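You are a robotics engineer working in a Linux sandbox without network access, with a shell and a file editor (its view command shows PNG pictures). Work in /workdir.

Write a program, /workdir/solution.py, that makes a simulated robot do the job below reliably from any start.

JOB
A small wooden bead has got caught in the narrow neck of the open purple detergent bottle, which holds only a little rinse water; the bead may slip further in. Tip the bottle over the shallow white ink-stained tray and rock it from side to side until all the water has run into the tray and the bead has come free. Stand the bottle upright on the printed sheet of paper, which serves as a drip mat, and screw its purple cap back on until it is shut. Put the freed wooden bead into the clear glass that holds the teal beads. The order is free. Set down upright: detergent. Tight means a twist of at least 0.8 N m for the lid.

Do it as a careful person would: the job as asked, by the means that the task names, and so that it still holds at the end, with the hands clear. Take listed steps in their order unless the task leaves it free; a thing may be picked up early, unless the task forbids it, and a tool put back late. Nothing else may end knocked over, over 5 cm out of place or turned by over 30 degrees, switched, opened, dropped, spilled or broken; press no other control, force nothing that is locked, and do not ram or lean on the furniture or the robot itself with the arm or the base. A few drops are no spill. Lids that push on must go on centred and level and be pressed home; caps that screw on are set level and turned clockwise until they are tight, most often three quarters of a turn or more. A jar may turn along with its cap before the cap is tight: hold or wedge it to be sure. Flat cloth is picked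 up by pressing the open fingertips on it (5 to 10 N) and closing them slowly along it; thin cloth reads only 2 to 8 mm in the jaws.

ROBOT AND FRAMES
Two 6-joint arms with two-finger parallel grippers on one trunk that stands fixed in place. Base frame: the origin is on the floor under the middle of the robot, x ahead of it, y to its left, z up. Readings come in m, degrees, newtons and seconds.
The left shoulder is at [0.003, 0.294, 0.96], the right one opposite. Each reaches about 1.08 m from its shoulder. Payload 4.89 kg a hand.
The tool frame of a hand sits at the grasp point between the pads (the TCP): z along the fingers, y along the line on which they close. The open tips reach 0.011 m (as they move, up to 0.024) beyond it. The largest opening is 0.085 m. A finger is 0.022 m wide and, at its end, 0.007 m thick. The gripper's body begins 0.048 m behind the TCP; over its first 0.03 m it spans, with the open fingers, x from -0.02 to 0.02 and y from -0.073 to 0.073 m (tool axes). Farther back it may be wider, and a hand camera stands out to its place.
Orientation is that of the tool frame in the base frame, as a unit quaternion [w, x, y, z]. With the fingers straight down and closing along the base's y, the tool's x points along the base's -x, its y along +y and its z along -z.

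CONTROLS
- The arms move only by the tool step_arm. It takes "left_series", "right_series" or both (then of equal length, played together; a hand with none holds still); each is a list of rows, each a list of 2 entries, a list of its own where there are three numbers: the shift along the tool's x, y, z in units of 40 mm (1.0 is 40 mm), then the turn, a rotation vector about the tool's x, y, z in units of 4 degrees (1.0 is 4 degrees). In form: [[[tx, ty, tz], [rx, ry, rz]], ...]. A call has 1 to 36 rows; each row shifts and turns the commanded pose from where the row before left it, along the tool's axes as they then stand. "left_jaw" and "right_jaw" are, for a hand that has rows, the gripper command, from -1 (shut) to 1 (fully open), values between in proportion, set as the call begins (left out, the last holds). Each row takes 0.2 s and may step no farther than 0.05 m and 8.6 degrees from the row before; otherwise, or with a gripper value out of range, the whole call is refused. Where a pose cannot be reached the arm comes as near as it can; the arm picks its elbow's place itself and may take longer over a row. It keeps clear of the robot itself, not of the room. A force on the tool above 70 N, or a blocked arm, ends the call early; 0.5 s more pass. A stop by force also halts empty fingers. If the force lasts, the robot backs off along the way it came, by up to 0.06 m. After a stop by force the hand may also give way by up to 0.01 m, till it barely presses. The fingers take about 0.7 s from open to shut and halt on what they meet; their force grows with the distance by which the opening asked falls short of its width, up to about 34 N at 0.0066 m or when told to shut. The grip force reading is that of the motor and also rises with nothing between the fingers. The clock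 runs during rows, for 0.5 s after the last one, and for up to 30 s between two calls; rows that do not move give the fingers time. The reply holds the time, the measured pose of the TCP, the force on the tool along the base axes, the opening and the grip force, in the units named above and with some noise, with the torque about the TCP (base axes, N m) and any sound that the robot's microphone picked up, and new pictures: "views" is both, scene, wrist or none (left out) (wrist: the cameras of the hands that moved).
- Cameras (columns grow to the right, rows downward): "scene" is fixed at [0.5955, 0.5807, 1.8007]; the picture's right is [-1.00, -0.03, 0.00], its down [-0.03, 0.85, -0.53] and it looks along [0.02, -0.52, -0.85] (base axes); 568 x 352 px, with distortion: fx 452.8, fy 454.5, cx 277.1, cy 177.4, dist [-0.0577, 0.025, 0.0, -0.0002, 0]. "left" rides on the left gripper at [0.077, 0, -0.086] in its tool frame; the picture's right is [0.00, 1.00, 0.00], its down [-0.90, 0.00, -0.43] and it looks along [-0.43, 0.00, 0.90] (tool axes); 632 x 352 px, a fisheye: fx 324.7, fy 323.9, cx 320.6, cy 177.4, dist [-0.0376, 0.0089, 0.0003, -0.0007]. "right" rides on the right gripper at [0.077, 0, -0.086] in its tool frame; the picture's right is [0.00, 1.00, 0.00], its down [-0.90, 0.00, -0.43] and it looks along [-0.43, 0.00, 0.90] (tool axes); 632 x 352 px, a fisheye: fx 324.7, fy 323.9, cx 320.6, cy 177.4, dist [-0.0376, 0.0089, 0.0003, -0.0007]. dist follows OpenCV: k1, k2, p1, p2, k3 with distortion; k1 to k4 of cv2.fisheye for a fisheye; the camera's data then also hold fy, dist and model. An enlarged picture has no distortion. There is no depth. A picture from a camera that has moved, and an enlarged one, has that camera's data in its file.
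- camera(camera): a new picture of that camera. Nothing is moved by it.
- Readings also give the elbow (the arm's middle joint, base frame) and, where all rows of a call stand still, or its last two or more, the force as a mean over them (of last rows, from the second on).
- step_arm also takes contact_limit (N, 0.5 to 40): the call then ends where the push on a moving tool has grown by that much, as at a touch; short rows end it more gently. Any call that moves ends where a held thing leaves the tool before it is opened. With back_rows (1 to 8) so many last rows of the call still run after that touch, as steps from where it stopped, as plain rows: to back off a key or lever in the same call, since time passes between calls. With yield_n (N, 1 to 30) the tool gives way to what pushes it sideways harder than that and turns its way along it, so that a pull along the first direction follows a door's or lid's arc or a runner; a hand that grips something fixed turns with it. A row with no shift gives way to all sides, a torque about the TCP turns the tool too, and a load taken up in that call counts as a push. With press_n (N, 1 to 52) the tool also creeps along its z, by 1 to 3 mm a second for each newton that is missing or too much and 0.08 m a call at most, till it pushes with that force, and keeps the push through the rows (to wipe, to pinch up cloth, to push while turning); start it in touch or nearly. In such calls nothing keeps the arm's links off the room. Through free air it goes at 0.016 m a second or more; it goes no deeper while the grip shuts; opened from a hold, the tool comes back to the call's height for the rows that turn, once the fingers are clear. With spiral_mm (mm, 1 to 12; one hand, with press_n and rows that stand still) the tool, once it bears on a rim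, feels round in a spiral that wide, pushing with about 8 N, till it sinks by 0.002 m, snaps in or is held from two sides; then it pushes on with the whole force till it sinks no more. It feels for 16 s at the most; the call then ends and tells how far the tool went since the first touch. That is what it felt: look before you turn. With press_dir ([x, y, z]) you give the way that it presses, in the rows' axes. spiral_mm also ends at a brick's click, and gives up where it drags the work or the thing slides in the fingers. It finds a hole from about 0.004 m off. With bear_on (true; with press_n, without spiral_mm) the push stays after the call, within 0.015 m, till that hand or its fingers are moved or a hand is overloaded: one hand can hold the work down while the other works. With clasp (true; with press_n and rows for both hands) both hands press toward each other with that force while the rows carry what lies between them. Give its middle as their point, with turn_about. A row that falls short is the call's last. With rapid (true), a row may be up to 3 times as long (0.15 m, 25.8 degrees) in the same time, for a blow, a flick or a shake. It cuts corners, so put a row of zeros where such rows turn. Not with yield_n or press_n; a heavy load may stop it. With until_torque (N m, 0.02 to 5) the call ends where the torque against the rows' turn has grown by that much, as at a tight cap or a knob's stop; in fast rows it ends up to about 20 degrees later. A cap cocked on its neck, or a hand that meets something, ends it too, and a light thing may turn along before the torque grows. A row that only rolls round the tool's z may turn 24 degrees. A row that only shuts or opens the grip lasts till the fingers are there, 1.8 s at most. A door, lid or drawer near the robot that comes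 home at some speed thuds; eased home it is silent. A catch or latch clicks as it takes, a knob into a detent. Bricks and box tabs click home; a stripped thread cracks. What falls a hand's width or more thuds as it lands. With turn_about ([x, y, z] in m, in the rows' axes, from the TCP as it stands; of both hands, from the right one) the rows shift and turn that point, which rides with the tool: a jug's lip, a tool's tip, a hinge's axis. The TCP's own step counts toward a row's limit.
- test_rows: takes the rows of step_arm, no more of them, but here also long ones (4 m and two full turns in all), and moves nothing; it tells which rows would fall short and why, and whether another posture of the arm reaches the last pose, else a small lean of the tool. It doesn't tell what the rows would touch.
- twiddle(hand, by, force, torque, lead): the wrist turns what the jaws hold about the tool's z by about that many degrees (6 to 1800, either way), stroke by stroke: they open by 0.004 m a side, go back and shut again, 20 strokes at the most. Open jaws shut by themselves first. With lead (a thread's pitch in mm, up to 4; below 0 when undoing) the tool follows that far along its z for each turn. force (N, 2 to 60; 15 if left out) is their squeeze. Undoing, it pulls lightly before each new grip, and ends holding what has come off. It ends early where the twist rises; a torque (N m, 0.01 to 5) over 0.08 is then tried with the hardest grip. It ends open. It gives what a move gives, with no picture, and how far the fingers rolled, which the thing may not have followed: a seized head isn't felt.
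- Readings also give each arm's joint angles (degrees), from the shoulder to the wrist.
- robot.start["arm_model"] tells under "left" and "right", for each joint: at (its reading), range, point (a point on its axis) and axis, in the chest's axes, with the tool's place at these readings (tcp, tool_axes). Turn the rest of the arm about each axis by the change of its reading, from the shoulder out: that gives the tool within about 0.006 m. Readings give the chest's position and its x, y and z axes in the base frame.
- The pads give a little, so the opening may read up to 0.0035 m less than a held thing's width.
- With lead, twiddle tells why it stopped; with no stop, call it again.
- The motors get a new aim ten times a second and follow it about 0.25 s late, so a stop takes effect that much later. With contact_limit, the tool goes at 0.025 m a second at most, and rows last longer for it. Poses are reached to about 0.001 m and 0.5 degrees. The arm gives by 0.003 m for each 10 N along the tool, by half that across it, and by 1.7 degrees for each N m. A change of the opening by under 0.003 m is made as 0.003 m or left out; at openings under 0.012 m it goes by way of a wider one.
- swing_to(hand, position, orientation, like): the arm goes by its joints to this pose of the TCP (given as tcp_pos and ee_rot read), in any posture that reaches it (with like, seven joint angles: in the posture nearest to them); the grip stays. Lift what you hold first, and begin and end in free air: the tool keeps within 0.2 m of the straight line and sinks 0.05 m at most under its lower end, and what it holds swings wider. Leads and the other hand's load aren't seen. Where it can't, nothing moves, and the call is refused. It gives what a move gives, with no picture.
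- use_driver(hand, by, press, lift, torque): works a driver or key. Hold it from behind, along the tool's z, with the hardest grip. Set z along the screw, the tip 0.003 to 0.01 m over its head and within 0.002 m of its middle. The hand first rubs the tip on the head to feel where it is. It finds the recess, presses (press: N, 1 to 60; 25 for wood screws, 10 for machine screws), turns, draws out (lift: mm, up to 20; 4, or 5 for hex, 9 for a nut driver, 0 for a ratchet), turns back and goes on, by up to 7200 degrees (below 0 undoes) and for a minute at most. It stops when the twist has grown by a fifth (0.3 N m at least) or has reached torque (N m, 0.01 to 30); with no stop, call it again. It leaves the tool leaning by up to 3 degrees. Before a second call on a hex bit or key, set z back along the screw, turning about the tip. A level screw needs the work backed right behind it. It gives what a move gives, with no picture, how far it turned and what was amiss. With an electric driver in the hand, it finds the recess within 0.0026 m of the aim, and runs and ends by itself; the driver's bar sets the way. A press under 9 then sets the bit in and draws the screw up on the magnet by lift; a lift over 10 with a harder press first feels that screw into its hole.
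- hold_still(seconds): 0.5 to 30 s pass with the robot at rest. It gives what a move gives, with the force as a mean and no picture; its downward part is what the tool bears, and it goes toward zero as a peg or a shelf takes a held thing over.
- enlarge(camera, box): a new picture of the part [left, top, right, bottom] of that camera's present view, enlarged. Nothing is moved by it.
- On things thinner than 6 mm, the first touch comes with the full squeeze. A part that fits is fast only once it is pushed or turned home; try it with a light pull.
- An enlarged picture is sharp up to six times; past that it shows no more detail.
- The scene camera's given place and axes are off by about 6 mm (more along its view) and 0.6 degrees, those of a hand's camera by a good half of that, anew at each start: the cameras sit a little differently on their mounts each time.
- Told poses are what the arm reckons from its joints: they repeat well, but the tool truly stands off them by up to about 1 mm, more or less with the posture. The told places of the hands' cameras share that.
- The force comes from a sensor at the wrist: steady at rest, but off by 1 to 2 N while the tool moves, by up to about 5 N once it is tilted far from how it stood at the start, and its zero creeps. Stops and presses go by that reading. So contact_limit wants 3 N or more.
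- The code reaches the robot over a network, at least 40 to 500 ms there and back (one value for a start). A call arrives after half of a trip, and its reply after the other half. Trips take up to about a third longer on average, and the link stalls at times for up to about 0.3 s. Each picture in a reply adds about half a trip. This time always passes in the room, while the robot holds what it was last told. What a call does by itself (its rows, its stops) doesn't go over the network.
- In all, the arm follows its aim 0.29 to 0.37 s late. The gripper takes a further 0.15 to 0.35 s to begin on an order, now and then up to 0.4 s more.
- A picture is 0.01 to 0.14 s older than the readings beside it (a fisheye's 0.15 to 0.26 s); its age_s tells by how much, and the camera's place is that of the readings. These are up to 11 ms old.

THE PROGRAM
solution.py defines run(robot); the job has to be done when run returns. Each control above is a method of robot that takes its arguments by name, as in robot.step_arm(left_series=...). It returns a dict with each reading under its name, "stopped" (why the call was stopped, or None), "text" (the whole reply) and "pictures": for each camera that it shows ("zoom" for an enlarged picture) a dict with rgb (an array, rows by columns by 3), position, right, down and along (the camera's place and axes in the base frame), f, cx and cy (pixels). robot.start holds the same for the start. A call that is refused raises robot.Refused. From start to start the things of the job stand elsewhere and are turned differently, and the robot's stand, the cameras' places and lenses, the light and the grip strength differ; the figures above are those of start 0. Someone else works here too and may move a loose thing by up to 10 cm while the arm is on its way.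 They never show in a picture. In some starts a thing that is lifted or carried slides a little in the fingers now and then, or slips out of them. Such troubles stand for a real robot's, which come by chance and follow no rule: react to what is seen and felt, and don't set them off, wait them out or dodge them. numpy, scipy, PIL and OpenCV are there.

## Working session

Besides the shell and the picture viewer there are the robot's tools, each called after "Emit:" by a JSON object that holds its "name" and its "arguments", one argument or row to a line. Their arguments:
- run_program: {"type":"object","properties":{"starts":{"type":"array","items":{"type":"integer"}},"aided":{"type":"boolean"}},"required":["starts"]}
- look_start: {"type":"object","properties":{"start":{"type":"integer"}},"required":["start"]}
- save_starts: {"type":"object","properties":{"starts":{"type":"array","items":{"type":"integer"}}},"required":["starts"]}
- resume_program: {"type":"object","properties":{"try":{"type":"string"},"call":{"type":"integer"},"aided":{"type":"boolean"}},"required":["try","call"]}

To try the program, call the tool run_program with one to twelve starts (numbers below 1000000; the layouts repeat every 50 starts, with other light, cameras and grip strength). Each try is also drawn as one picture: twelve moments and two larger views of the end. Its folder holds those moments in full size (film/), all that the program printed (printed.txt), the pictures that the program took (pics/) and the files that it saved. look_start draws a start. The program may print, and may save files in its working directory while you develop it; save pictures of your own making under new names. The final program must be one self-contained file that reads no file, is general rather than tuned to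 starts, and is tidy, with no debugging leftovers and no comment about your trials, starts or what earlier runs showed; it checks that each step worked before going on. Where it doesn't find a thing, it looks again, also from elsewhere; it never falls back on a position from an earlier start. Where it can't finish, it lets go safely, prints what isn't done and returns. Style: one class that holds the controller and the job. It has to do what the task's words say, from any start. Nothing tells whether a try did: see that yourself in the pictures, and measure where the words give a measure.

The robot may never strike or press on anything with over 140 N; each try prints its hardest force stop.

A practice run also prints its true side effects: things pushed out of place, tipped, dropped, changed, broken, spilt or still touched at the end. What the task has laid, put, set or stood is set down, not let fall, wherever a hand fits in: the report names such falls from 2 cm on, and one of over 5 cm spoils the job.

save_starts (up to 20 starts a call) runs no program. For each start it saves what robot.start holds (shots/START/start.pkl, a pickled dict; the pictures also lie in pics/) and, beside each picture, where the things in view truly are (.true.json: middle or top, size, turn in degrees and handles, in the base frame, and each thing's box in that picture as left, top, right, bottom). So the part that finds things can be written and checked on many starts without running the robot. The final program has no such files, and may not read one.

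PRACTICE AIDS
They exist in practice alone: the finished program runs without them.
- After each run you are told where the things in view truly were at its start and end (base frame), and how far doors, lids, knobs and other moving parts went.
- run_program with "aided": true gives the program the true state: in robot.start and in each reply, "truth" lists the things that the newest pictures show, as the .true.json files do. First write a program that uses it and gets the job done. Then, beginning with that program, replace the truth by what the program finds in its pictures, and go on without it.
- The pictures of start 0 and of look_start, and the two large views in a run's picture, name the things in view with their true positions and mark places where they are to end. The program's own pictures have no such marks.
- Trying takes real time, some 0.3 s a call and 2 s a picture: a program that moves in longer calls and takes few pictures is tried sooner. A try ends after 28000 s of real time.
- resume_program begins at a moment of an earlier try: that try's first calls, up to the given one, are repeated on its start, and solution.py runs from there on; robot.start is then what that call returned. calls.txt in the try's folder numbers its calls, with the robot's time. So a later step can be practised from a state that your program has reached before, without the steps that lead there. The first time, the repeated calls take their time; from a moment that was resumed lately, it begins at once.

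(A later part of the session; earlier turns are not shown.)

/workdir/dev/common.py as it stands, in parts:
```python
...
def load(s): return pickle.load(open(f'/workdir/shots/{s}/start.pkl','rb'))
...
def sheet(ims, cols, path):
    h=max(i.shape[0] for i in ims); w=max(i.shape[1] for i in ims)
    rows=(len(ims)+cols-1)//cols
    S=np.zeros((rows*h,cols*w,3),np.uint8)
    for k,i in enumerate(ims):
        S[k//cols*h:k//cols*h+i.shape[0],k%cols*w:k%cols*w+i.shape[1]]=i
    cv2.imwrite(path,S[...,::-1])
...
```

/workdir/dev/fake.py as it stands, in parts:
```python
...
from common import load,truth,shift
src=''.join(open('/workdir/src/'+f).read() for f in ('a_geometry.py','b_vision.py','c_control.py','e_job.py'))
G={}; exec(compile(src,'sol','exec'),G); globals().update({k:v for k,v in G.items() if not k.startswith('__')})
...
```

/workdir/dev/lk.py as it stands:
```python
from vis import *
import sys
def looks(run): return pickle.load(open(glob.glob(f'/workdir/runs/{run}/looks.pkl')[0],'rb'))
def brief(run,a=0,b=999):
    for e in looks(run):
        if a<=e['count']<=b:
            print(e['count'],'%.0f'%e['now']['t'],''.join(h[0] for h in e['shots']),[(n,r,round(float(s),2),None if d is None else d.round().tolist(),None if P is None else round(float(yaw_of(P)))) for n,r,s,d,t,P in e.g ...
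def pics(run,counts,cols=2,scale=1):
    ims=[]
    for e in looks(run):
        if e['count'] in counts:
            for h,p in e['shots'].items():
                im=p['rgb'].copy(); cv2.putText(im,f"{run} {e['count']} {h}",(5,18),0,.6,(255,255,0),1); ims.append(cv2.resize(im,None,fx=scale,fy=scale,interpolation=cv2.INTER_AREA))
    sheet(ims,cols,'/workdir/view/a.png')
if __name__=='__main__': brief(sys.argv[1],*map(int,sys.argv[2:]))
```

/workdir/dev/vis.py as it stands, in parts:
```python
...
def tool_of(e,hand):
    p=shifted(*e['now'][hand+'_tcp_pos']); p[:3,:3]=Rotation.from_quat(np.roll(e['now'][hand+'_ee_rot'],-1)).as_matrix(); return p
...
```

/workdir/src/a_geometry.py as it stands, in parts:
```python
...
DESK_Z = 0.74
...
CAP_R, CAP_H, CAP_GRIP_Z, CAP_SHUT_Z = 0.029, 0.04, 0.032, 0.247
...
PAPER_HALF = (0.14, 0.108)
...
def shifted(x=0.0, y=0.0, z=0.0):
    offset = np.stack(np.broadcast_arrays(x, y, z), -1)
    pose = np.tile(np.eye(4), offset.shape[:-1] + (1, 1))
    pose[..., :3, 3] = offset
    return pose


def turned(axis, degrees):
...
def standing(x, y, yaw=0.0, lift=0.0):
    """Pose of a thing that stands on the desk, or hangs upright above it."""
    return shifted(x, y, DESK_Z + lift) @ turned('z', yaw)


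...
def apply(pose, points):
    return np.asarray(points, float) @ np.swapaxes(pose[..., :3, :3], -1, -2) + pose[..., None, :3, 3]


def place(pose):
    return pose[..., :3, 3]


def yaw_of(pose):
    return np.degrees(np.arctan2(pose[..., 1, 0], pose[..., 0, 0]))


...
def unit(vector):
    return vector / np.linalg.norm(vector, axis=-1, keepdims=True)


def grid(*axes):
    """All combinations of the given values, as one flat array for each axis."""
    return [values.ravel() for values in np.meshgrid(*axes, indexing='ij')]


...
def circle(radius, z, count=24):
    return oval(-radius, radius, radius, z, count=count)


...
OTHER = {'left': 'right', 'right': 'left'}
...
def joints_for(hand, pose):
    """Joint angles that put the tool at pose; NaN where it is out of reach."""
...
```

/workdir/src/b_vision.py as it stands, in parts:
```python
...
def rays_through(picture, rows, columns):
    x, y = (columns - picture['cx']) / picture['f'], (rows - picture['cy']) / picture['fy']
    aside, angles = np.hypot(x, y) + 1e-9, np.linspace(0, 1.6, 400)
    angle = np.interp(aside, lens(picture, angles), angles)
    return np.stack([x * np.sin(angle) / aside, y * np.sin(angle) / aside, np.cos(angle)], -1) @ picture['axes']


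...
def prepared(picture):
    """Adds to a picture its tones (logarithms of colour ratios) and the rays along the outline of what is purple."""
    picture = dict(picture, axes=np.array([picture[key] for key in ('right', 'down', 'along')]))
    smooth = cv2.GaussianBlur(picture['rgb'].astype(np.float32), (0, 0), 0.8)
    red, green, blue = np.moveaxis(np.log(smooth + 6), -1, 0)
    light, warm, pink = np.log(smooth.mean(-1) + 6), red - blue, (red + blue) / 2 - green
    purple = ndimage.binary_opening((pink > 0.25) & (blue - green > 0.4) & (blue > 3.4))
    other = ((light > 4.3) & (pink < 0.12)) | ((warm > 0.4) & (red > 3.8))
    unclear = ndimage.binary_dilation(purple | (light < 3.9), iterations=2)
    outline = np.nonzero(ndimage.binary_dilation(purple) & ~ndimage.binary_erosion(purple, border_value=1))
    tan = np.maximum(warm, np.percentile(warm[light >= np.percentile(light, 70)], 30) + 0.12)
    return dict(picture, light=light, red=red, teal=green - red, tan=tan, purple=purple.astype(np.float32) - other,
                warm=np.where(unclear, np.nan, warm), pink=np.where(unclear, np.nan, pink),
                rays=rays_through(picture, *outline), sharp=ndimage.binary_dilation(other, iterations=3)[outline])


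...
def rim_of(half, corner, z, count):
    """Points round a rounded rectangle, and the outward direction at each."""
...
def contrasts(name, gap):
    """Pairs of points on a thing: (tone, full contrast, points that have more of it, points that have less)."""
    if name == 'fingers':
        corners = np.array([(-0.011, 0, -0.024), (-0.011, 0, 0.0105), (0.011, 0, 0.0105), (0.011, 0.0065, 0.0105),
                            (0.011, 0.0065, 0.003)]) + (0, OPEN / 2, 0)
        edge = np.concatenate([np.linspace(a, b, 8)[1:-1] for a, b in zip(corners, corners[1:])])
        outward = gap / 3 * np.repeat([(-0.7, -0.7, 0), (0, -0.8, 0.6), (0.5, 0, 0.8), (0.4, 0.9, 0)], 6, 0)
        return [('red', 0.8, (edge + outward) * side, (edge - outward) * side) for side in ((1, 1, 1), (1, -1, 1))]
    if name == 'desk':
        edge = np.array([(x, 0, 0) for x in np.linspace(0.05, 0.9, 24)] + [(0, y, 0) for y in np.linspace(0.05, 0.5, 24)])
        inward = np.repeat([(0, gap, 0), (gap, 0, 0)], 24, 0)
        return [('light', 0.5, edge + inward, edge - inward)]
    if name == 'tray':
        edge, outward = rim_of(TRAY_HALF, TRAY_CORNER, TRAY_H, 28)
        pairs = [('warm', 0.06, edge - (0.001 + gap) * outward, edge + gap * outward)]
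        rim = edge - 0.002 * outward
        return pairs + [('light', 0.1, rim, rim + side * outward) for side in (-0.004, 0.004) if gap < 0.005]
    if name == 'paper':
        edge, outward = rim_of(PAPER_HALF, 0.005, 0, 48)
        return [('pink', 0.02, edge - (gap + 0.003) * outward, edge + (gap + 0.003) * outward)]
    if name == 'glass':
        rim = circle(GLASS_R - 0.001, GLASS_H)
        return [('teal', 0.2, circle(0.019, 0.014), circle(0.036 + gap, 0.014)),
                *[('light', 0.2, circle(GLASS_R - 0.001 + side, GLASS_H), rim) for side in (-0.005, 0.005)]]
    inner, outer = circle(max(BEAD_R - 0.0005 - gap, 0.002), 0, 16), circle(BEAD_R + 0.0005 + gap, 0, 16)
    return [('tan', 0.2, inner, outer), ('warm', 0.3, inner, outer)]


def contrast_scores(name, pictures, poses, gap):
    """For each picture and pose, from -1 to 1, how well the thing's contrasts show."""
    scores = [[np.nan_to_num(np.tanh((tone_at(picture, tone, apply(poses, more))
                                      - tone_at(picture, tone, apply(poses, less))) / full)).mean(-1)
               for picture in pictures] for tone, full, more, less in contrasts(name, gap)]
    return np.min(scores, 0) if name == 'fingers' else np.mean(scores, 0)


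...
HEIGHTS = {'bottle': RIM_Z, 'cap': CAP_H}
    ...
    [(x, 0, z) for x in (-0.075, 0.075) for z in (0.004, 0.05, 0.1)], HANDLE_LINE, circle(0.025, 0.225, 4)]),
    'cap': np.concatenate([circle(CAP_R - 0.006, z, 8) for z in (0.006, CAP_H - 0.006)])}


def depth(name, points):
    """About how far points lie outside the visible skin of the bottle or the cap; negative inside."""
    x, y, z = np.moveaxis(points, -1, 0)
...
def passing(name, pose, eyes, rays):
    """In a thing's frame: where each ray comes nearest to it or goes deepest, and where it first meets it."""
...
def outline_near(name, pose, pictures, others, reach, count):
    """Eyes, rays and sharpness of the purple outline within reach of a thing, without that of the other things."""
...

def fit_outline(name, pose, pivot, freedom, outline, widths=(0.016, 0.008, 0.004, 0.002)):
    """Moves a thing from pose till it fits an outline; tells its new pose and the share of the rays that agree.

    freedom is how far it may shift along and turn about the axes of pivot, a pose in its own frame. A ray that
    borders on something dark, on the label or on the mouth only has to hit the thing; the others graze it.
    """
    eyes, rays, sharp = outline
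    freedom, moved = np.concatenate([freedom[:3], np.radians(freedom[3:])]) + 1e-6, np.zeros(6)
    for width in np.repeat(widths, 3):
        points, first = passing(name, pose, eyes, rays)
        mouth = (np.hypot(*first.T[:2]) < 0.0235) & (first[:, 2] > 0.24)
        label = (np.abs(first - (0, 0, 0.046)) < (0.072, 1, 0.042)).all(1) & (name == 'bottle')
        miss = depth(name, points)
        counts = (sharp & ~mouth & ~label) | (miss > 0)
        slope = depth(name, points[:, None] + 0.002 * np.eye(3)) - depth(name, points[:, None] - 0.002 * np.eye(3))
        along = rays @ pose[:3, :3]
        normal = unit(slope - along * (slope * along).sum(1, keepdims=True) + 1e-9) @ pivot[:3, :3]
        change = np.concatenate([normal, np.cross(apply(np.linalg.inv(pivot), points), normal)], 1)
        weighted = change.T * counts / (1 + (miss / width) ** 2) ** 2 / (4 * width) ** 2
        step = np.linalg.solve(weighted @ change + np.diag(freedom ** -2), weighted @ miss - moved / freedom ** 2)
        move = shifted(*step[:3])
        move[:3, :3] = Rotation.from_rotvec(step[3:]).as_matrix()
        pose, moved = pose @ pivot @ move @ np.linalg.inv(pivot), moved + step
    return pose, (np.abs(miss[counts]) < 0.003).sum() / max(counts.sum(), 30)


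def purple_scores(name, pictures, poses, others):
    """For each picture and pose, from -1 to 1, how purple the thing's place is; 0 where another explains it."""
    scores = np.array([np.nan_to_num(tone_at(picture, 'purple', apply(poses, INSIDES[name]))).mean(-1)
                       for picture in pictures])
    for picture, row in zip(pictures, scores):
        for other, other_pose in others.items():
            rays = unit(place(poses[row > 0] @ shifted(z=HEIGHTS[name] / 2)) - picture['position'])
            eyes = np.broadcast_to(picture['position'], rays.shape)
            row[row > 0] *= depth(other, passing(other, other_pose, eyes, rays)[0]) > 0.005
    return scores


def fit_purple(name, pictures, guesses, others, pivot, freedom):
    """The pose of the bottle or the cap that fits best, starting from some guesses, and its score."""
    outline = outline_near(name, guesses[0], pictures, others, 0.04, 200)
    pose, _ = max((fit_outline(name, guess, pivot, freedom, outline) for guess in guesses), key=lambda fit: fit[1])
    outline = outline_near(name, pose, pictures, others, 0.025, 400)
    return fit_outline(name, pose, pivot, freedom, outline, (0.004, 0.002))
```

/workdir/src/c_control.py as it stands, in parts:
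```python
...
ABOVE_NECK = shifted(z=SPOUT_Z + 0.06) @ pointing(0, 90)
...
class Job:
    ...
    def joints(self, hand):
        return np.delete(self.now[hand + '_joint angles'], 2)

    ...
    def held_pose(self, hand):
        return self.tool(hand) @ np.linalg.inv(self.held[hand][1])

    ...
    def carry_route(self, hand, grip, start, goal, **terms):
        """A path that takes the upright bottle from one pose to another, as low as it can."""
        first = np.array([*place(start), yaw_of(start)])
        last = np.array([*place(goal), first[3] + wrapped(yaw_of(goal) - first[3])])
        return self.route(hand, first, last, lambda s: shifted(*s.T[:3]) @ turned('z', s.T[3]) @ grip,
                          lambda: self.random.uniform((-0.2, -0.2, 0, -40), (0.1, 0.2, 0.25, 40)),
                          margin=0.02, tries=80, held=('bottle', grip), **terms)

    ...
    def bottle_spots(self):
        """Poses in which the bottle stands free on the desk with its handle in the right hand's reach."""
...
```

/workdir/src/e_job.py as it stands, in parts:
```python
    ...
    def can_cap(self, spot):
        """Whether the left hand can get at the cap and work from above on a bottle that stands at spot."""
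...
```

```bash
cd /workdir/src && python3 - <<'E'
import re
p='b_vision.py'; s=open(p).read()
s=s.replace("""        edge, outward = rim_of(PAPER_HALF, 0.005, 0, 48)
        return [('pink', 0.02, edge - (gap + 0.003) * outward, edge + (gap + 0.003) * outward)]
""","""        edge, outward = rim_of(PAPER_HALF, 0.005, 0, 48)
        text, blank = rim_of((0.054, 0.08), 0.005, 0, 24)
        text += (0.055, 0.008, 0)
        return [('pink', 0.02, edge - (gap + 0.003) * outward, edge + (gap + 0.003) * outward),
                ('ink', 0.01, text - (gap + 0.006) * blank, text + (gap + 0.008) * blank)]
""")
s=s.replace("np.min(scores, 0) if name == 'fingers' else","np.min(scores, 0) if name in ('fingers', 'paper') else")
a=s.index("def fit_outline(")
s=s[:a]+'''def fit_outline(name, pose, tool, outline, widths=(0.016, 0.008, 0.004, 0.002)):
    """Moves a thing from pose till it fits an outline; tells its new pose and the share of the rays that agree.

    It moves as far as the desk lets it, or the fingers of the tool that holds it. A ray that borders on
    something dark, on the label or on the mouth only has to hit the thing; the others graze it.
    """
    eyes, rays, sharp = outline
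    pivot = np.linalg.inv(pose) @ (standing(*place(pose)[:2]) if tool is None else tool)
    freedom = (ON_DESK if tool is None else IN_HAND)[name]
    freedom, moved = np.concatenate([freedom[:3], np.radians(freedom[3:])]) + 1e-6, np.zeros(6)
    for width in np.repeat(widths, 3):
        points, first = passing(name, pose, eyes, rays)
        mouth = (np.hypot(*first.T[:2]) < 0.0235) & (first[:, 2] > 0.24)
        label = (np.abs(first - (0, 0, 0.046)) < (0.072, 1, 0.042)).all(1) & (name == 'bottle')
        miss = depth(name, points)
        counts = (sharp & ~mouth & ~label) | (miss > 0)
        slope = depth(name, points[:, None] + 0.002 * np.eye(3)) - depth(name, points[:, None] - 0.002 * np.eye(3))
        along = rays @ pose[:3, :3]
        normal = unit(slope - along * (slope * along).sum(1, keepdims=True) + 1e-9) @ pivot[:3, :3]
        change = np.concatenate([normal, np.cross(apply(np.linalg.inv(pivot), points), normal)], 1)
        weighted = change.T * counts / (1 + (miss / width) ** 2) ** 2 / (4 * width) ** 2
        step = np.linalg.solve(weighted @ change + np.diag(freedom ** -2), weighted @ miss - moved / freedom ** 2)
        move = shifted(*step[:3])
        move[:3, :3] = Rotation.from_rotvec(step[3:]).as_matrix()
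        pose, moved = pose @ pivot @ move @ np.linalg.inv(pivot), moved + step
    return pose, (np.abs(miss[counts]) < 0.003).sum() / max(counts.sum(), 30)


'''+s[s.index("def purple_scores("):s.index("def fit_purple(")]+'''def fit_purple(name, pictures, guesses, others, tool=None):
    """The pose of the bottle or the cap that fits best, starting from some guesses, and its score."""
    outline = outline_near(name, guesses[0], pictures, others, 0.04, 200)
    pose, _ = max((fit_outline(name, guess, tool, outline) for guess in guesses), key=lambda fit: fit[1])
    outline = outline_near(name, pose, pictures, others, 0.025, 400)
    return fit_outline(name, pose, tool, outline, (0.004, 0.002))
'''
s=s.replace("""    'cap': np.concatenate([circle(CAP_R - 0.006, z, 8) for z in (0.006, CAP_H - 0.006)])}
""","""    'cap': np.concatenate([circle(CAP_R - 0.006, z, 8) for z in (0.006, CAP_H - 0.006)])}
# How far a fit may shift a thing along, and turn it about, x, y and z: of the room, or of the tool that holds it.
ON_DESK = {'bottle': (0.05, 0.05, 0, 0, 0, 30), 'cap': (0.05, 0.05, 0, 0, 0, 0)}
IN_HAND = {'bottle': (0.008, 0.001, 0.008, 8, 8, 4), 'cap': (0.006, 0.0005, 0.003, 1, 3, 0)}
""")
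open(p,'w').write(s)
p='a_geometry.py'; s=open(p).read()
s=s.replace("""    return dict(picture, light=light, red=red, teal=green - red, tan=tan, purple=purple.astype(np.float32) - other,
                warm=np.where(unclear, np.nan, warm), pink=np.where(unclear, np.nan, pink),
""","""    ink = cv2.GaussianBlur(cv2.morphologyEx(light, cv2.MORPH_BLACKHAT, np.ones((7, 7), np.uint8)), (0, 0), 2)
    warm, pink, ink = np.where(unclear, np.nan, [warm, pink, ink])
    return dict(picture, light=light, red=red, teal=green - red, tan=tan, warm=warm, pink=pink, ink=ink,
                purple=purple.astype(np.float32) - other,
""")
open(p,'w').write(s)
E
cd /workdir/dev && cat > g1.py <<'E'
from lk import *
import time
def items():
    for run in sorted(glob.glob('/workdir/runs/022_*')):
        run=run.split('/')[-1]; n=int(run[9:]); L=looks(run)
        for e in L:
            for hand,name,d,g in e.get('grips',[]):
                if name in e['true'] and hand in e['shots']:
                    yield n,e['count'],hand,name,e['true'][name],e['held'][hand][1],tool_of(e,hand),e['shots'][hand],{k:v for k,v in e['at'].items() if k in('cap','bottle')},e['held'],e['capped'],d,{h:tool_of(e,h) for h in OTHER}
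D=list(items()); pickle.dump(D,open('grips.pkl','wb')); print(len(D))
E
python3 g1.py
cat > g2.py <<'E'
from lk import *
import time
D=pickle.load(open('grips.pkl','rb'))
def errs(name,pose,t):
    c=(place(pose@shifted(z={'bottle':.1415,'cap':.02}[name]))-t['centre'])*1000
    tilt=np.degrees(np.arccos(np.clip(pose[2,2],-1,1)))-t['tilt']
    return int(np.linalg.norm(c)),int(round(tilt))
def cases():
    for n,c,hand,name,t,grip,tool,shot,at,held,capped,d,tools in D:
        others={k:v for k,v in at.items() if k!=name}
        for h,v in held.items():
            if v and v[0]!=name: others[v[0]]=tools[h]@np.linalg.inv(v[1])
        if capped and name=='bottle': others['cap']=tool@np.linalg.inv(grip)@shifted(z=CAP_SHUT_Z)
        yield n,c,hand,name,t,grip,tool,prepared(shot),others
if __name__=='__main__':
    R={}
    for n,c,hand,name,t,grip,tool,p,others in cases():
        pose,s=fit_purple(name,[p],[tool@np.linalg.inv(grip)],others,tool)
        R.setdefault((hand,name),[]).append((round(float(s),2),*errs(name,pose,t),n,c))
    for k,v in R.items():
        v=sorted(v); print(k,len(v),'median',np.median(np.array(v)[:,:2],0),'\n  low',v[:14],'\n  worst',sorted(v,key=lambda r:-r[1])[:14])
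E
python3 g2.py
```

```text
197
('left', 'bottle') 15 median [0.9 2.0] 
  low [(0.26, 46, -16, 16, 168), (0.28, 47, -14, 16, 166), (0.44, 18, 1, 21, 18), (0.53, 19, 3, 16, 19), (0.68, 7, 1, 22, 120), (0.69, 3, 2, 19, 20), (0.85, 2, 0, 23, 198), (0.86, 0, 1, 23, 19), (0.88, 2, 1, 7, 19), (0.88, 3, 1, 27, 221), (0.95, 1, 0, 11, 18), (0.95, 1, 0, 14, 18), (0.96, 2, 0, 20, 19), (0.96, 2, 1, 27, 19)] 
  worst [(0.28, 47, -14, 16, 166), (0.26, 46, -16, 16, 168), (0.53, 19, 3, 16, 19), (0.44, 18, 1, 21, 18), (0.68, 7, 1, 22, 120), (0.69, 3, 2, 19, 20), (0.88, 3, 1, 27, 221), (0.85, 2, 0, 23, 198), (0.88, 2, 1, 7, 19), (0.96, 2, 0, 20, 19), (0.96, 2, 1, 27, 19), (0.95, 1, 0, 11, 18), (0.95, 1, 0, 14, 18), (0.99, 1, 0, 39, 21)]
('right', 'bottle') 163 median [0.8 3.0] 
  low [(0.02, 47, -4, 16, 45), (0.03, 45, -7, 16, 57), (0.03, 47, 1, 16, 59), (0.03, 56, -2, 11, 136), (0.03, 74, -4, 17, 123), (0.04, 46, -8, 16, 42), (0.07, 54, -2, 23, 136), (0.08, 48, -4, 16, 50), (0.09, 54, -2, 23, 142), (0.09, 56, -3, 23, 130), (0.09, 62, -5, 21, 134), (0.09, 67, -8, 27, 317), (0.09, 69, -2, 19, 195), (0.09, 70, -3, 23, 295)] 
  worst [(0.03, 74, -4, 17, 123), (0.2, 71, -6, 20, 163), (0.09, 70, -3, 23, 295), (0.11, 70, -6, 7, 170), (0.23, 70, -4, 20, 166), (0.09, 69, -2, 19, 195), (0.17, 69, -4, 17, 120), (0.09, 67, -8, 27, 317), (0.26, 67, -4, 7, 175), (0.19, 66, -5, 27, 320), (0.11, 65, -4, 19, 200), (0.21, 65, -6, 23, 291), (0.09, 62, -5, 21, 134), (0.22, 58, -2, 21, 139)]
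('left', 'cap') 19 median [0.5 2.0] 
  low [(0.22, 4, -1, 23, 130), (0.28, 5, 0, 27, 163), (0.33, 3, 0, 17, 75), (0.34, 1, -1, 20, 123), (0.35, 2, -3, 27, 128), (0.36, 3, 0, 23, 249), (0.38, 1, 0, 16, 119), (0.4, 3, 0, 27, 272), (0.44, 4, -2, 27, 177), (0.5, 0, 0, 21, 89), (0.5, 1, 0, 23, 90), (0.6, 5, -3, 27, 170), (0.62, 1, -2, 23, 142), (0.72, 1, -2, 23, 136)] 
  worst [(0.28, 5, 0, 27, 163), (0.6, 5, -3, 27, 170), (0.22, 4, -1, 23, 130), (0.44, 4, -2, 27, 177), (0.33, 3, 0, 17, 75), (0.36, 3, 0, 23, 249), (0.4, 3, 0, 27, 272), (0.87, 3, 0, 22, 74), (0.35, 2, -3, 27, 128), (0.99, 2, -1, 7, 123), (1.0, 2, 0, 14, 104), (0.34, 1, -1, 20, 123), (0.38, 1, 0, 16, 119), (0.5, 1, 0, 23, 90)]
```

```bash
cd /workdir/dev && cat > g3.py <<'E'
from g2 import *
def misses(name,pose,outline):
    eyes,rays,sharp=outline
    points,first=passing(name,pose,eyes,rays)
    mouth=(np.hypot(*first.T[:2])<0.0235)&(first[:,2]>0.24)
    label=(np.abs(first-(0,0,0.046))<(0.072,1,0.042)).all(1)&(name=='bottle')
    miss=depth(name,points)
    return miss,(sharp&~mouth&~label)|(miss>0)
x,z,pitch,twist=grid((0,-.015,.015,-.03,.03),(0,-.012),(0,-12,12),(0,-15,15,-30,30,-45,45))
SL=shifted(x,0,z)@turned('y',pitch)@turned('x',twist)
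def wide(name,p,tool,grip,others,k=4):
    guesses=tool@SL@np.linalg.inv(grip)
    outline=outline_near(name,guesses[0],[p],others,.1,50)
    cost=[]
    for g in guesses:
        m,c=misses(name,g,outline); cost.append(np.minimum(np.abs(m[c]),.012).mean() if c.any() else 1)
    best=guesses[np.argsort(cost)[:k]]
    return fit_purple(name,[p],best,others,tool)
if __name__=='__main__':
    R={}; t0=time.time()
    for n,c,hand,name,t,grip,tool,p,others in cases():
        if name!='bottle': continue
        if 'cap' in others and others['cap'][2,3]>.9 and hand=='right' and c>100: others={}
        pose,s=fit_purple(name,[p],[tool@np.linalg.inv(grip)],others,tool)
        if s>.75: continue
        pose2,s2=wide(name,p,tool,grip,others)
        R.setdefault(hand,[]).append((round(float(s),2),errs(name,pose,t)[0],round(float(s2),2),errs(name,pose2,t)[0],n,c))
    for k,v in R.items(): print(k,len(v)); print(*sorted(v))
    print(time.time()-t0)
E
python3 g3.py
```

```text
right 64
(0.02, 47, 0.86, 2, 16, 45) (0.03, 45, 0.81, 6, 16, 57) (0.03, 47, 0.67, 4, 16, 59) (0.03, 74, 0.24, 24, 17, 123) (0.04, 46, 0.78, 5, 16, 42) (0.04, 55, 0.82, 9, 11, 136) (0.07, 54, 0.74, 6, 23, 136) (0.08, 48, 0.75, 13, 16, 50) (0.09, 54, 0.79, 7, 23, 142) (0.09, 56, 0.81, 7, 23, 130) (0.09, 62, 0.53, 11, 21, 134) (0.09, 67, 0.27, 31, 27, 317) (0.09, 69, 0.51, 31, 19, 195) (0.09, 70, 0.39, 19, 23, 295) (0.11, 41, 0.59, 5, 27, 170) (0.11, 65, 0.5, 15, 19, 200) (0.11, 70, 0.33, 21, 7, 170) (0.12, 57, 0.68, 6, 14, 151) (0.14, 43, 0.68, 7, 27, 163) (0.15, 52, 0.71, 8, 11, 131) (0.17, 69, 0.29, 35, 17, 120) (0.19, 66, 0.34, 22, 27, 320) (0.2, 71, 0.35, 18, 20, 163) (0.21, 65, 0.38, 21, 23, 291) (0.22, 58, 0.44, 19, 21, 139) (0.23, 70, 0.4, 22, 20, 166) (0.26, 67, 0.45, 20, 7, 175) (0.41, 7, 0.52, 1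, 27, 51) (0.6, 6, 0.54, 5, 21, 57) (0.65, 3, 0.65, 3, 27, 58) (0.65, 4, 0.65, 4, 17, 34) (0.65, 5, 0.65, 5, 21, 42) (0.69, 2, 0.69, 2, 22, 179) (0.7, 2, 0.7, 2, 14, 104) (0.7, 2, 0.7, 2, 22, 217) (0.7, 3, 0.7, 3, 22, 43) (0.71, 1, 0.7, 1, 19, 60) (0.71, 1, 0.71, 1, 11, 90) (0.71, 2, 0.7, 4, 21, 50) (0.71, 2, 0.71, 2, 14, 101) (0.71, 2, 0.71, 2, 20, 42) (0.71, 3, 0.73, 2, 27, 60) (0.72, 1, 0.72, 1, 14, 50) (0.72, 2, 0.72, 2, 14, 39) (0.72, 2, 0.72, 2, 17, 70) (0.72, 3, 0.72, 3, 19, 46) (0.72, 3, 0.72, 3, 22, 18) (0.72, 3, 0.72, 3, 27, 239) (0.72, 3, 0.73, 4, 22, 138) (0.73, 1, 0.73, 1, 7, 118) (0.73, 1, 0.73, 1, 19, 156) (0.73, 2, 0.73, 2, 14, 59) (0.73, 2, 0.73, 2, 17, 29) (0.73, 2, 0.73, 2, 22, 220) (0.73, 3, 0.73, 3, 22, 74) (0.73, 3, 0.73, 3, 22, 176) (0.73, 4, 0.73, 4, 22, 41) (0.74, 1, 0.74, 1, 27, 43) (0.74, 2, 0.74, 2, 17, 75) (0.74, 2, 0.74, 2, 19, 40) (0.74, 2, 0.74, 2, 20, 57) (0.74, 2, 0.74, 2, 20, 123) (0.74, 2, 0.74, 2, 27, 272) (0.74, 3, 0.74, 3, 27, 269)
left 6
(0.26, 46, 0.36, 36, 16, 168) (0.28, 47, 0.41, 38, 16, 166) (0.44, 18, 0.52, 36, 21, 18) (0.53, 19, 0.8, 11, 16, 19) (0.68, 7, 0.68, 7, 22, 120) (0.69, 3, 0.77, 8, 19, 20)
68.70498156547546
```

```bash
cd /workdir/dev && cat > g4.py <<'E'
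from lk import *
from g2 import errs
from g3 import misses,SL
def wide(name,ps,tool,grip,others,k=4):
    guesses=tool@SL@np.linalg.inv(grip)
    outline=outline_near(name,guesses[0],ps,others,.1,50//len(ps))
    cost=[]
    for g in guesses:
        m,c=misses(name,g,outline); cost.append(np.minimum(np.abs(m[c]),.012).mean() if c.any() else 1)
    best=guesses[np.argsort(cost)[:k]]
    return fit_purple(name,ps,best,others,tool)
R=[]
for run in sorted(glob.glob('/workdir/runs/022_*')):
    run=run.split('/')[-1]; n=int(run[9:])
    for e in looks(run):
        if len(e['shots'])==2 and e['held']['right'] and e['count']<65 and 'bottle' in e['true'] and e['true']['bottle']['centre'][2]>.89:
            ps=[prepared(e['shots'][h]) for h in ('right','left')]; tool=tool_of(e,'right'); grip=e['held']['right'][1]; others={'cap':e['at']['cap']}
            r=[]
            for q in (ps[:1],ps):
                pose,s=fit_purple('bottle',q,[tool@np.linalg.inv(grip)],others,tool)
                if s<.5: pose,s=wide('bottle',q,tool,grip,others)
                r+=[round(float(s),2),*errs('bottle',pose,e['true']['bottle'])]
            R.append(r+[n,e['count']])
R=np.array(R); np.set_printoptions(precision=2); print(len(R),np.median(R,0),np.abs(R).mean(0)); print(R[np.argsort(-np.maximum(R[:,1],R[:,4]))[:10]])
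E
python3 g4.py
```

```text
28 [ 0.79  3.00  0.50  0.75  2.50  1.00 18.00 41.50] [ 0.81  3.43  1.00  0.75  4.89  1.14 18.50 39.46]
[[ 0.82  3.00  1.00  0.32 52.00 13.00 22.00 23.00]
 [ 0.75 13.00  4.00  0.74  2.00  1.00 16.00 50.00]
 [ 0.85 10.00 -3.00  0.97  8.00 -1.00 39.00 45.00]
 [ 0.76  1.00  1.00  0.64  7.00  1.00 17.00 22.00]
 [ 0.77  7.00  2.00  0.67  6.00  1.00 39.00 42.00]
 [ 0.76  3.00  0.00  0.72  6.00 -1.00 22.00 26.00]
 [ 0.65  5.00  0.00  0.89  6.00 -1.00 21.00 42.00]
 [ 0.78  5.00 -5.00  0.78  3.00  1.00 16.00 42.00]
 [ 0.77  5.00 -1.00  0.68  2.00  0.00 19.00 43.00]
 [ 0.88  5.00  1.00  0.69  5.00  2.00 23.00 39.00]]
```

```bash
cd /workdir/dev && cat >> lk.py <<'E'
E
cat > ov.py <<'E'
from lk import *
def overlay(p,name,pose,col=(255,255,0)):
    q=prepared(p); im=p['rgb'].copy(); h,w=im.shape[:2]
    r,c=np.mgrid[0:h:2,0:w:2]; rays=rays_through(q,r.ravel(),c.ravel())
    ahead=rays@(place(pose@shifted(z=HEIGHTS[name]/2))-q['position'])>0
    m=np.concatenate([depth(name,passing(name,pose,np.broadcast_to(q['position'],x.shape),x)[0])<0 for x in np.array_split(rays,20)])&ahead
    m=cv2.resize(m.reshape(r.shape).astype(np.uint8),(w,h),interpolation=cv2.INTER_NEAREST)
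    cs,_=cv2.findContours(m,cv2.RETR_LIST,cv2.CHAIN_APPROX_NONE); cv2.drawContours(im,cs,-1,col,1); return im
def entry(run,c): return [e for e in looks(run) if e['count']==c][0]
E
python3 -c "
from ov import *
ims=[]
for run,c in (('022_start22',23),('022_start39',45)):
    e=entry(run,c); pose=tool_of(e,'right')@np.linalg.inv(e['held']['right'][1])
    ims+=[overlay(p,'bottle',pose) for p in e['shots'].values()]
sheet(ims,2,'/workdir/view/a.png')
"
```

```text
(no output)
```

View /workdir/view/a.png

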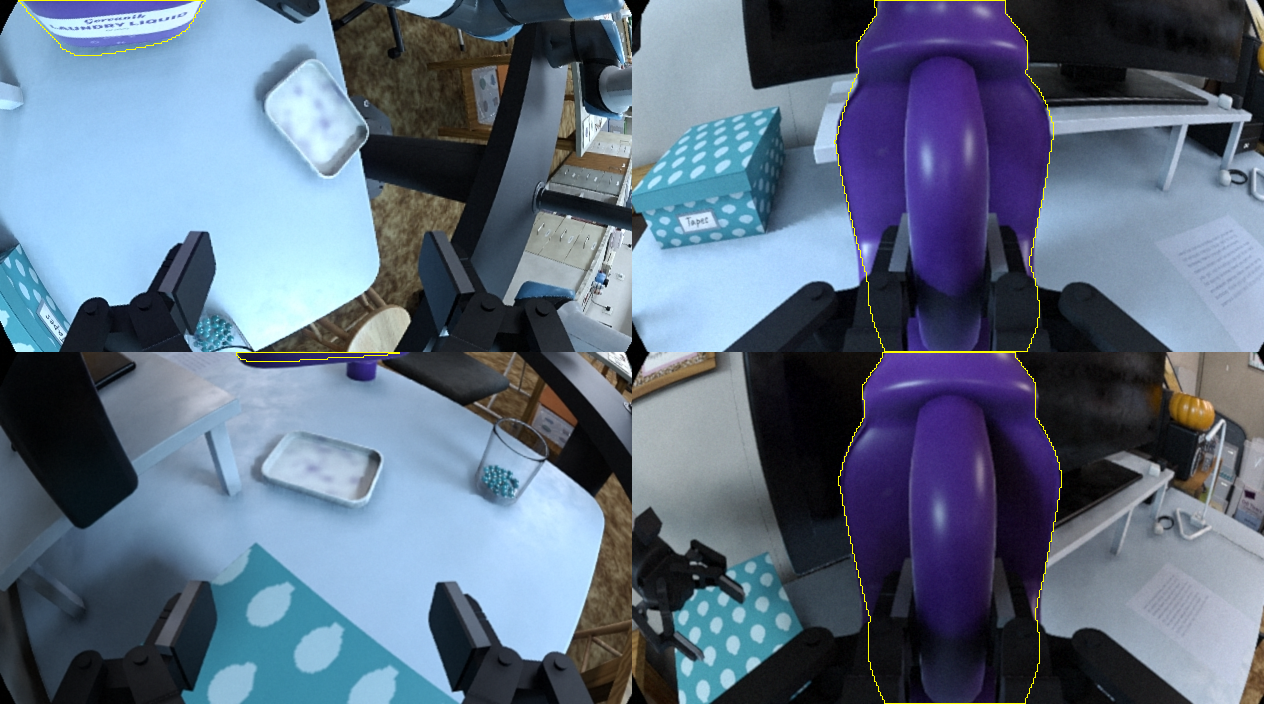

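```bash
cd /workdir/dev && cat > st.py <<'E'
"""rebuild a Job from a logged look"""
import pickle,glob,numpy as np,types
src=''.join(open('/workdir/src/'+f).read() for f in ('a_geometry.py','b_vision.py','c_control.py','e_job.py'))
G={}; exec(compile(src,'sol','exec'),G); globals().update({k:v for k,v in G.items() if not k.startswith('__')})
np.set_printoptions(suppress=True,precision=3,linewidth=190)
def looks(run): return pickle.load(open(f'/workdir/runs/{run}/looks.pkl','rb'))
def job(run,count=None):
    L=looks(run); e=L[-1] if count is None else [e for e in L if e['count']==count][0]
    j=Job(types.SimpleNamespace(start=e['now'])); j.at=dict(e['at']); j.held=dict(e['held']); j.capped=e['capped']; j.mounts=e['mounts']
    for h,n,d,g in e.get('grips',[]): j.held[h]=(n,g)
    return j,e
E
python3 - <<'E'
from st import *
j,e=job('022_start39'); print(e['count'])
here=j.held_pose('right'); print(place(here),yaw_of(here),here[2,2],j.joints('right'),j.joints('left'))
print({k:place(v) for k,v in j.at.items()})
spots,room=j.bottle_spots(); print(len(spots))
grip=j.held['right'][1]; print(grip)
P=standing(*place(here)[:2],yaw_of(here),place(here)[2]-DESK_Z)@grip
print(j.room('right',P[None],spare=0),j.room('right',P[None],spare=0,other=()),joints_for('right',P))
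bend=np.nan_to_num(joints_for('left', spots @ ABOVE_NECK)[:, 2]); ok=[s for s in spots[bend>28] if j.can_cap(s)]; print(len(ok),(bend>28).sum())
for s in ok[:5]: print(place(s),yaw_of(s),j.room('right',(shifted(z=.02)@s@grip)[None]),j.carry_route('right',grip,here,shifted(z=.02)@s) is not None,j.carry_route('right',grip,here,shifted(z=.02)@s,other=()) is not None)
E
cat ../runs/022_start39/printed.txt | cut -c1-150
```

```text
60
[0.771 0.257 0.926] -164.17682349380132 0.9959224212581853 [  47.5   57.8   32.    -6.2 -132.     4.1] [-33.2  46.9  63.   65.8  43.4  36.6]
{'robot': array([0., 0., 0.]), 'desk': array([0.273, 0.298, 0.74 ]), 'furniture': array([0.273, 0.298, 0.74 ]), 'cap': array([ 0.689, -0.02 ,  0.74 ]), 'tray': array([0.76 , 0.249, 0.74 ]), 'glass': array([0.521, 0.269, 0.74 ]), 'paper': array([ 1.015, -0.213,  0.74 ])}
264
[[-0.167  0.18  -0.969  0.058]
 [ 0.019  0.984  0.179 -0.002]
 [ 0.986  0.011 -0.168  0.148]
 [ 0.     0.     0.     1.   ]]
[-1.] [-1.] [  46.81    67.749    8.771  -26.303 -130.724    7.796]
3 21
[0.613 0.409 0.74 ] -90.00000000000001 [0.034] False False
[0.641 0.381 0.74 ] -105.0 [0.032] False False
[0.641 0.381 0.74 ] -90.00000000000001 [0.03] False False
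[19 58s] MOVED bottle left [ 4. -0.  5.] tilt 1
[38 96s] GRIP right bottle  [-1. -3.  7.]
[42 111s] GRIP right bottle  [-1. -3.  7.]
[45 117s] GRIP right bottle  [-5. -2.  9.]
[48 124s] GRIP right bottle  [-5.  4.  4.]
[53 140s] GRIP right bottle  [-6.  6.  0.]
[54 147s] MOVED bottle right [ 1. -4. -1.] tilt 137
[55 154s] MOVED bottle right [ 4. -3.  0.] tilt 161
[60 174s] GRIP right bottle  [-6. -2.  8.]
Trouble in emptying the bottle into the tray: no free place to stand the bottle.
Trouble in emptying the bottle into the tray: no free place to stand the bottle.
Trouble in emptying the bottle into the tray: no free place to stand the bottle.
Trouble in emptying the bottle into the tray: no free place to stand the bottle.
Not done: emptying the bottle into the tray; screwing the cap on; standing the bottle on the paper; putting the bead into the glass; taking the hands 
```

```bash
cd /workdir/dev && grep -n "roll" ../runs/022_start11/printed.txt; python3 lk.py 022_start11 170 300 | cut -c1-200 | head -30; python3 -c "
from lk import *
L=looks('022_start11'); cs=[e['count'] for e in L if e['count']>175]; print(cs)
pics('022_start11',cs[:6],cols=3,scale=.75)
for e in L:
    if e['count'] in cs: print(e['count'],e['true']['bead']['centre'],e['true']['tray']['centre'],e['true']['tray']['yaw'],np.round(e['now']['left_tcp_pos'],3))
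"
```

```text
17:[174 423s] roll bead [ 0.039 -0.038  0.013]
18:[184 443s] roll bead [ 0.039 -0.037  0.013]
19:[194 462s] roll bead [ 0.039 -0.038  0.013]
20:[204 482s] roll bead [ 0.039 -0.038  0.013]
171 418 l [('glass', 0.13, 0.9, [-1.0, 0.0, 0.0], 0)] []
174 423 l [('bead', 0.13, 0.85, [-1.0, 0.0, 0.0], 0), ('tray', 0.13, 0.82, [-3.0, 2.0, 0.0], 116), ('glass', 0.13, 0.25, [-136.0, -45.0, 0.0], 0)] []
176 426 l [('bead', 0.02, 0.81, [-1.0, 1.0, 0.0], 0)] []
184 443 l [('bead', 0.13, 0.83, [-1.0, 0.0, 0.0], 0), ('tray', 0.13, 0.78, [-2.0, 2.0, 0.0], 116), ('glass', 0.13, 0.35, [-3.0, 1.0, 0.0], 0)] []
186 446 l [('bead', 0.02, 0.8, [-1.0, 0.0, 0.0], 0)] []
194 462 l [('bead', 0.13, 0.82, [-1.0, 1.0, 0.0], 0), ('tray', 0.13, 0.77, [-2.0, 2.0, 0.0], 117), ('glass', 0.13, 0.35, [-3.0, 1.0, 0.0], 0)] []
196 465 l [('bead', 0.02, 0.8, [-1.0, 0.0, 0.0], 0)] []
204 482 l [('bead', 0.13, 0.83, [-1.0, 1.0, 1.0], 0), ('tray', 0.13, 0.78, [-3.0, 2.0, 0.0], 116), ('glass', 0.13, 0.34, [1.0, -0.0, 0.0], 0)] []
206 485 l [('bead', 0.02, 0.83, [-0.0, 0.0, 1.0], 0)] []
214 502 l [('bead', 0.13, 0.86, [-1.0, 1.0, 0.0], 0), ('tray', 0.13, 0.78, [-3.0, 2.0, 0.0], 116), ('glass', 0.13, 0.35, [-2.0, -0.0, 0.0], 0)] []
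216 505 l [('bead', 0.02, 0.81, [0.0, 0.0, 0.0], 0)] []
225 522 l [('bead', 0.13, 0.85, [-1.0, 0.0, 0.0], 0), ('tray', 0.13, 0.8, [-1.0, 2.0, 0.0], 116), ('glass', 0.13, 0.73, [-1.0, -0.0, 0.0], 0)] []
227 524 l [('bead', 0.02, 0.8, [-0.0, -0.0, 0.0], 0)] []
234 539 l [('glass', 0.13, 0.66, [0.0, 1.0, 0.0], 0)] []
240 553 l [('bead', 0.13, 0.82, [-2.0, 1.0, 0.0], 0)] []
[176, 184, 186, 194, 196, 204, 206, 214, 216, 225, 227, 234, 240]
176 [0.538, 0.243, 0.753] [0.523, 0.19, 0.748] 116.0 [0.5 0.2 0.8]
184 [0.538, 0.243, 0.753] [0.523, 0.19, 0.748] 116.0 [0.5 0.2 0.9]
186 [0.538, 0.243, 0.753] [0.523, 0.19, 0.748] 116.0 [0.5 0.2 0.8]
194 [0.538, 0.243, 0.753] [0.523, 0.19, 0.748] 116.0 [0.5 0.2 0.9]
196 [0.538, 0.243, 0.753] [0.523, 0.19, 0.748] 116.0 [0.5 0.2 0.8]
204 [0.538, 0.243, 0.752] [0.523, 0.19, 0.748] 116.0 [0.5 0.2 0.9]
206 [0.538, 0.243, 0.752] [0.523, 0.19, 0.748] 116.0 [0.5 0.2 0.8]
214 [0.535, 0.24, 0.753] [0.523, 0.19, 0.748] 116.0 [0.5 0.2 0.9]
216 [0.535, 0.24, 0.753] [0.523, 0.19, 0.748] 116.0 [0.5 0.2 0.8]
225 [0.536, 0.24, 0.753] [0.523, 0.19, 0.748] 116.0 [0.5 0.2 0.9]
227 [0.536, 0.24, 0.753] [0.523, 0.19, 0.748] 116.0 [0.5 0.2 0.8]
234 [0.493, 0.39, 0.864] [0.522, 0.191, 0.748] 117.0 [0.5 0.4 0.9]
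240 [0.49, 0.394, 0.767] [0.522, 0.191, 0.748] 117.0 [0.5 0.4 0.9]
```

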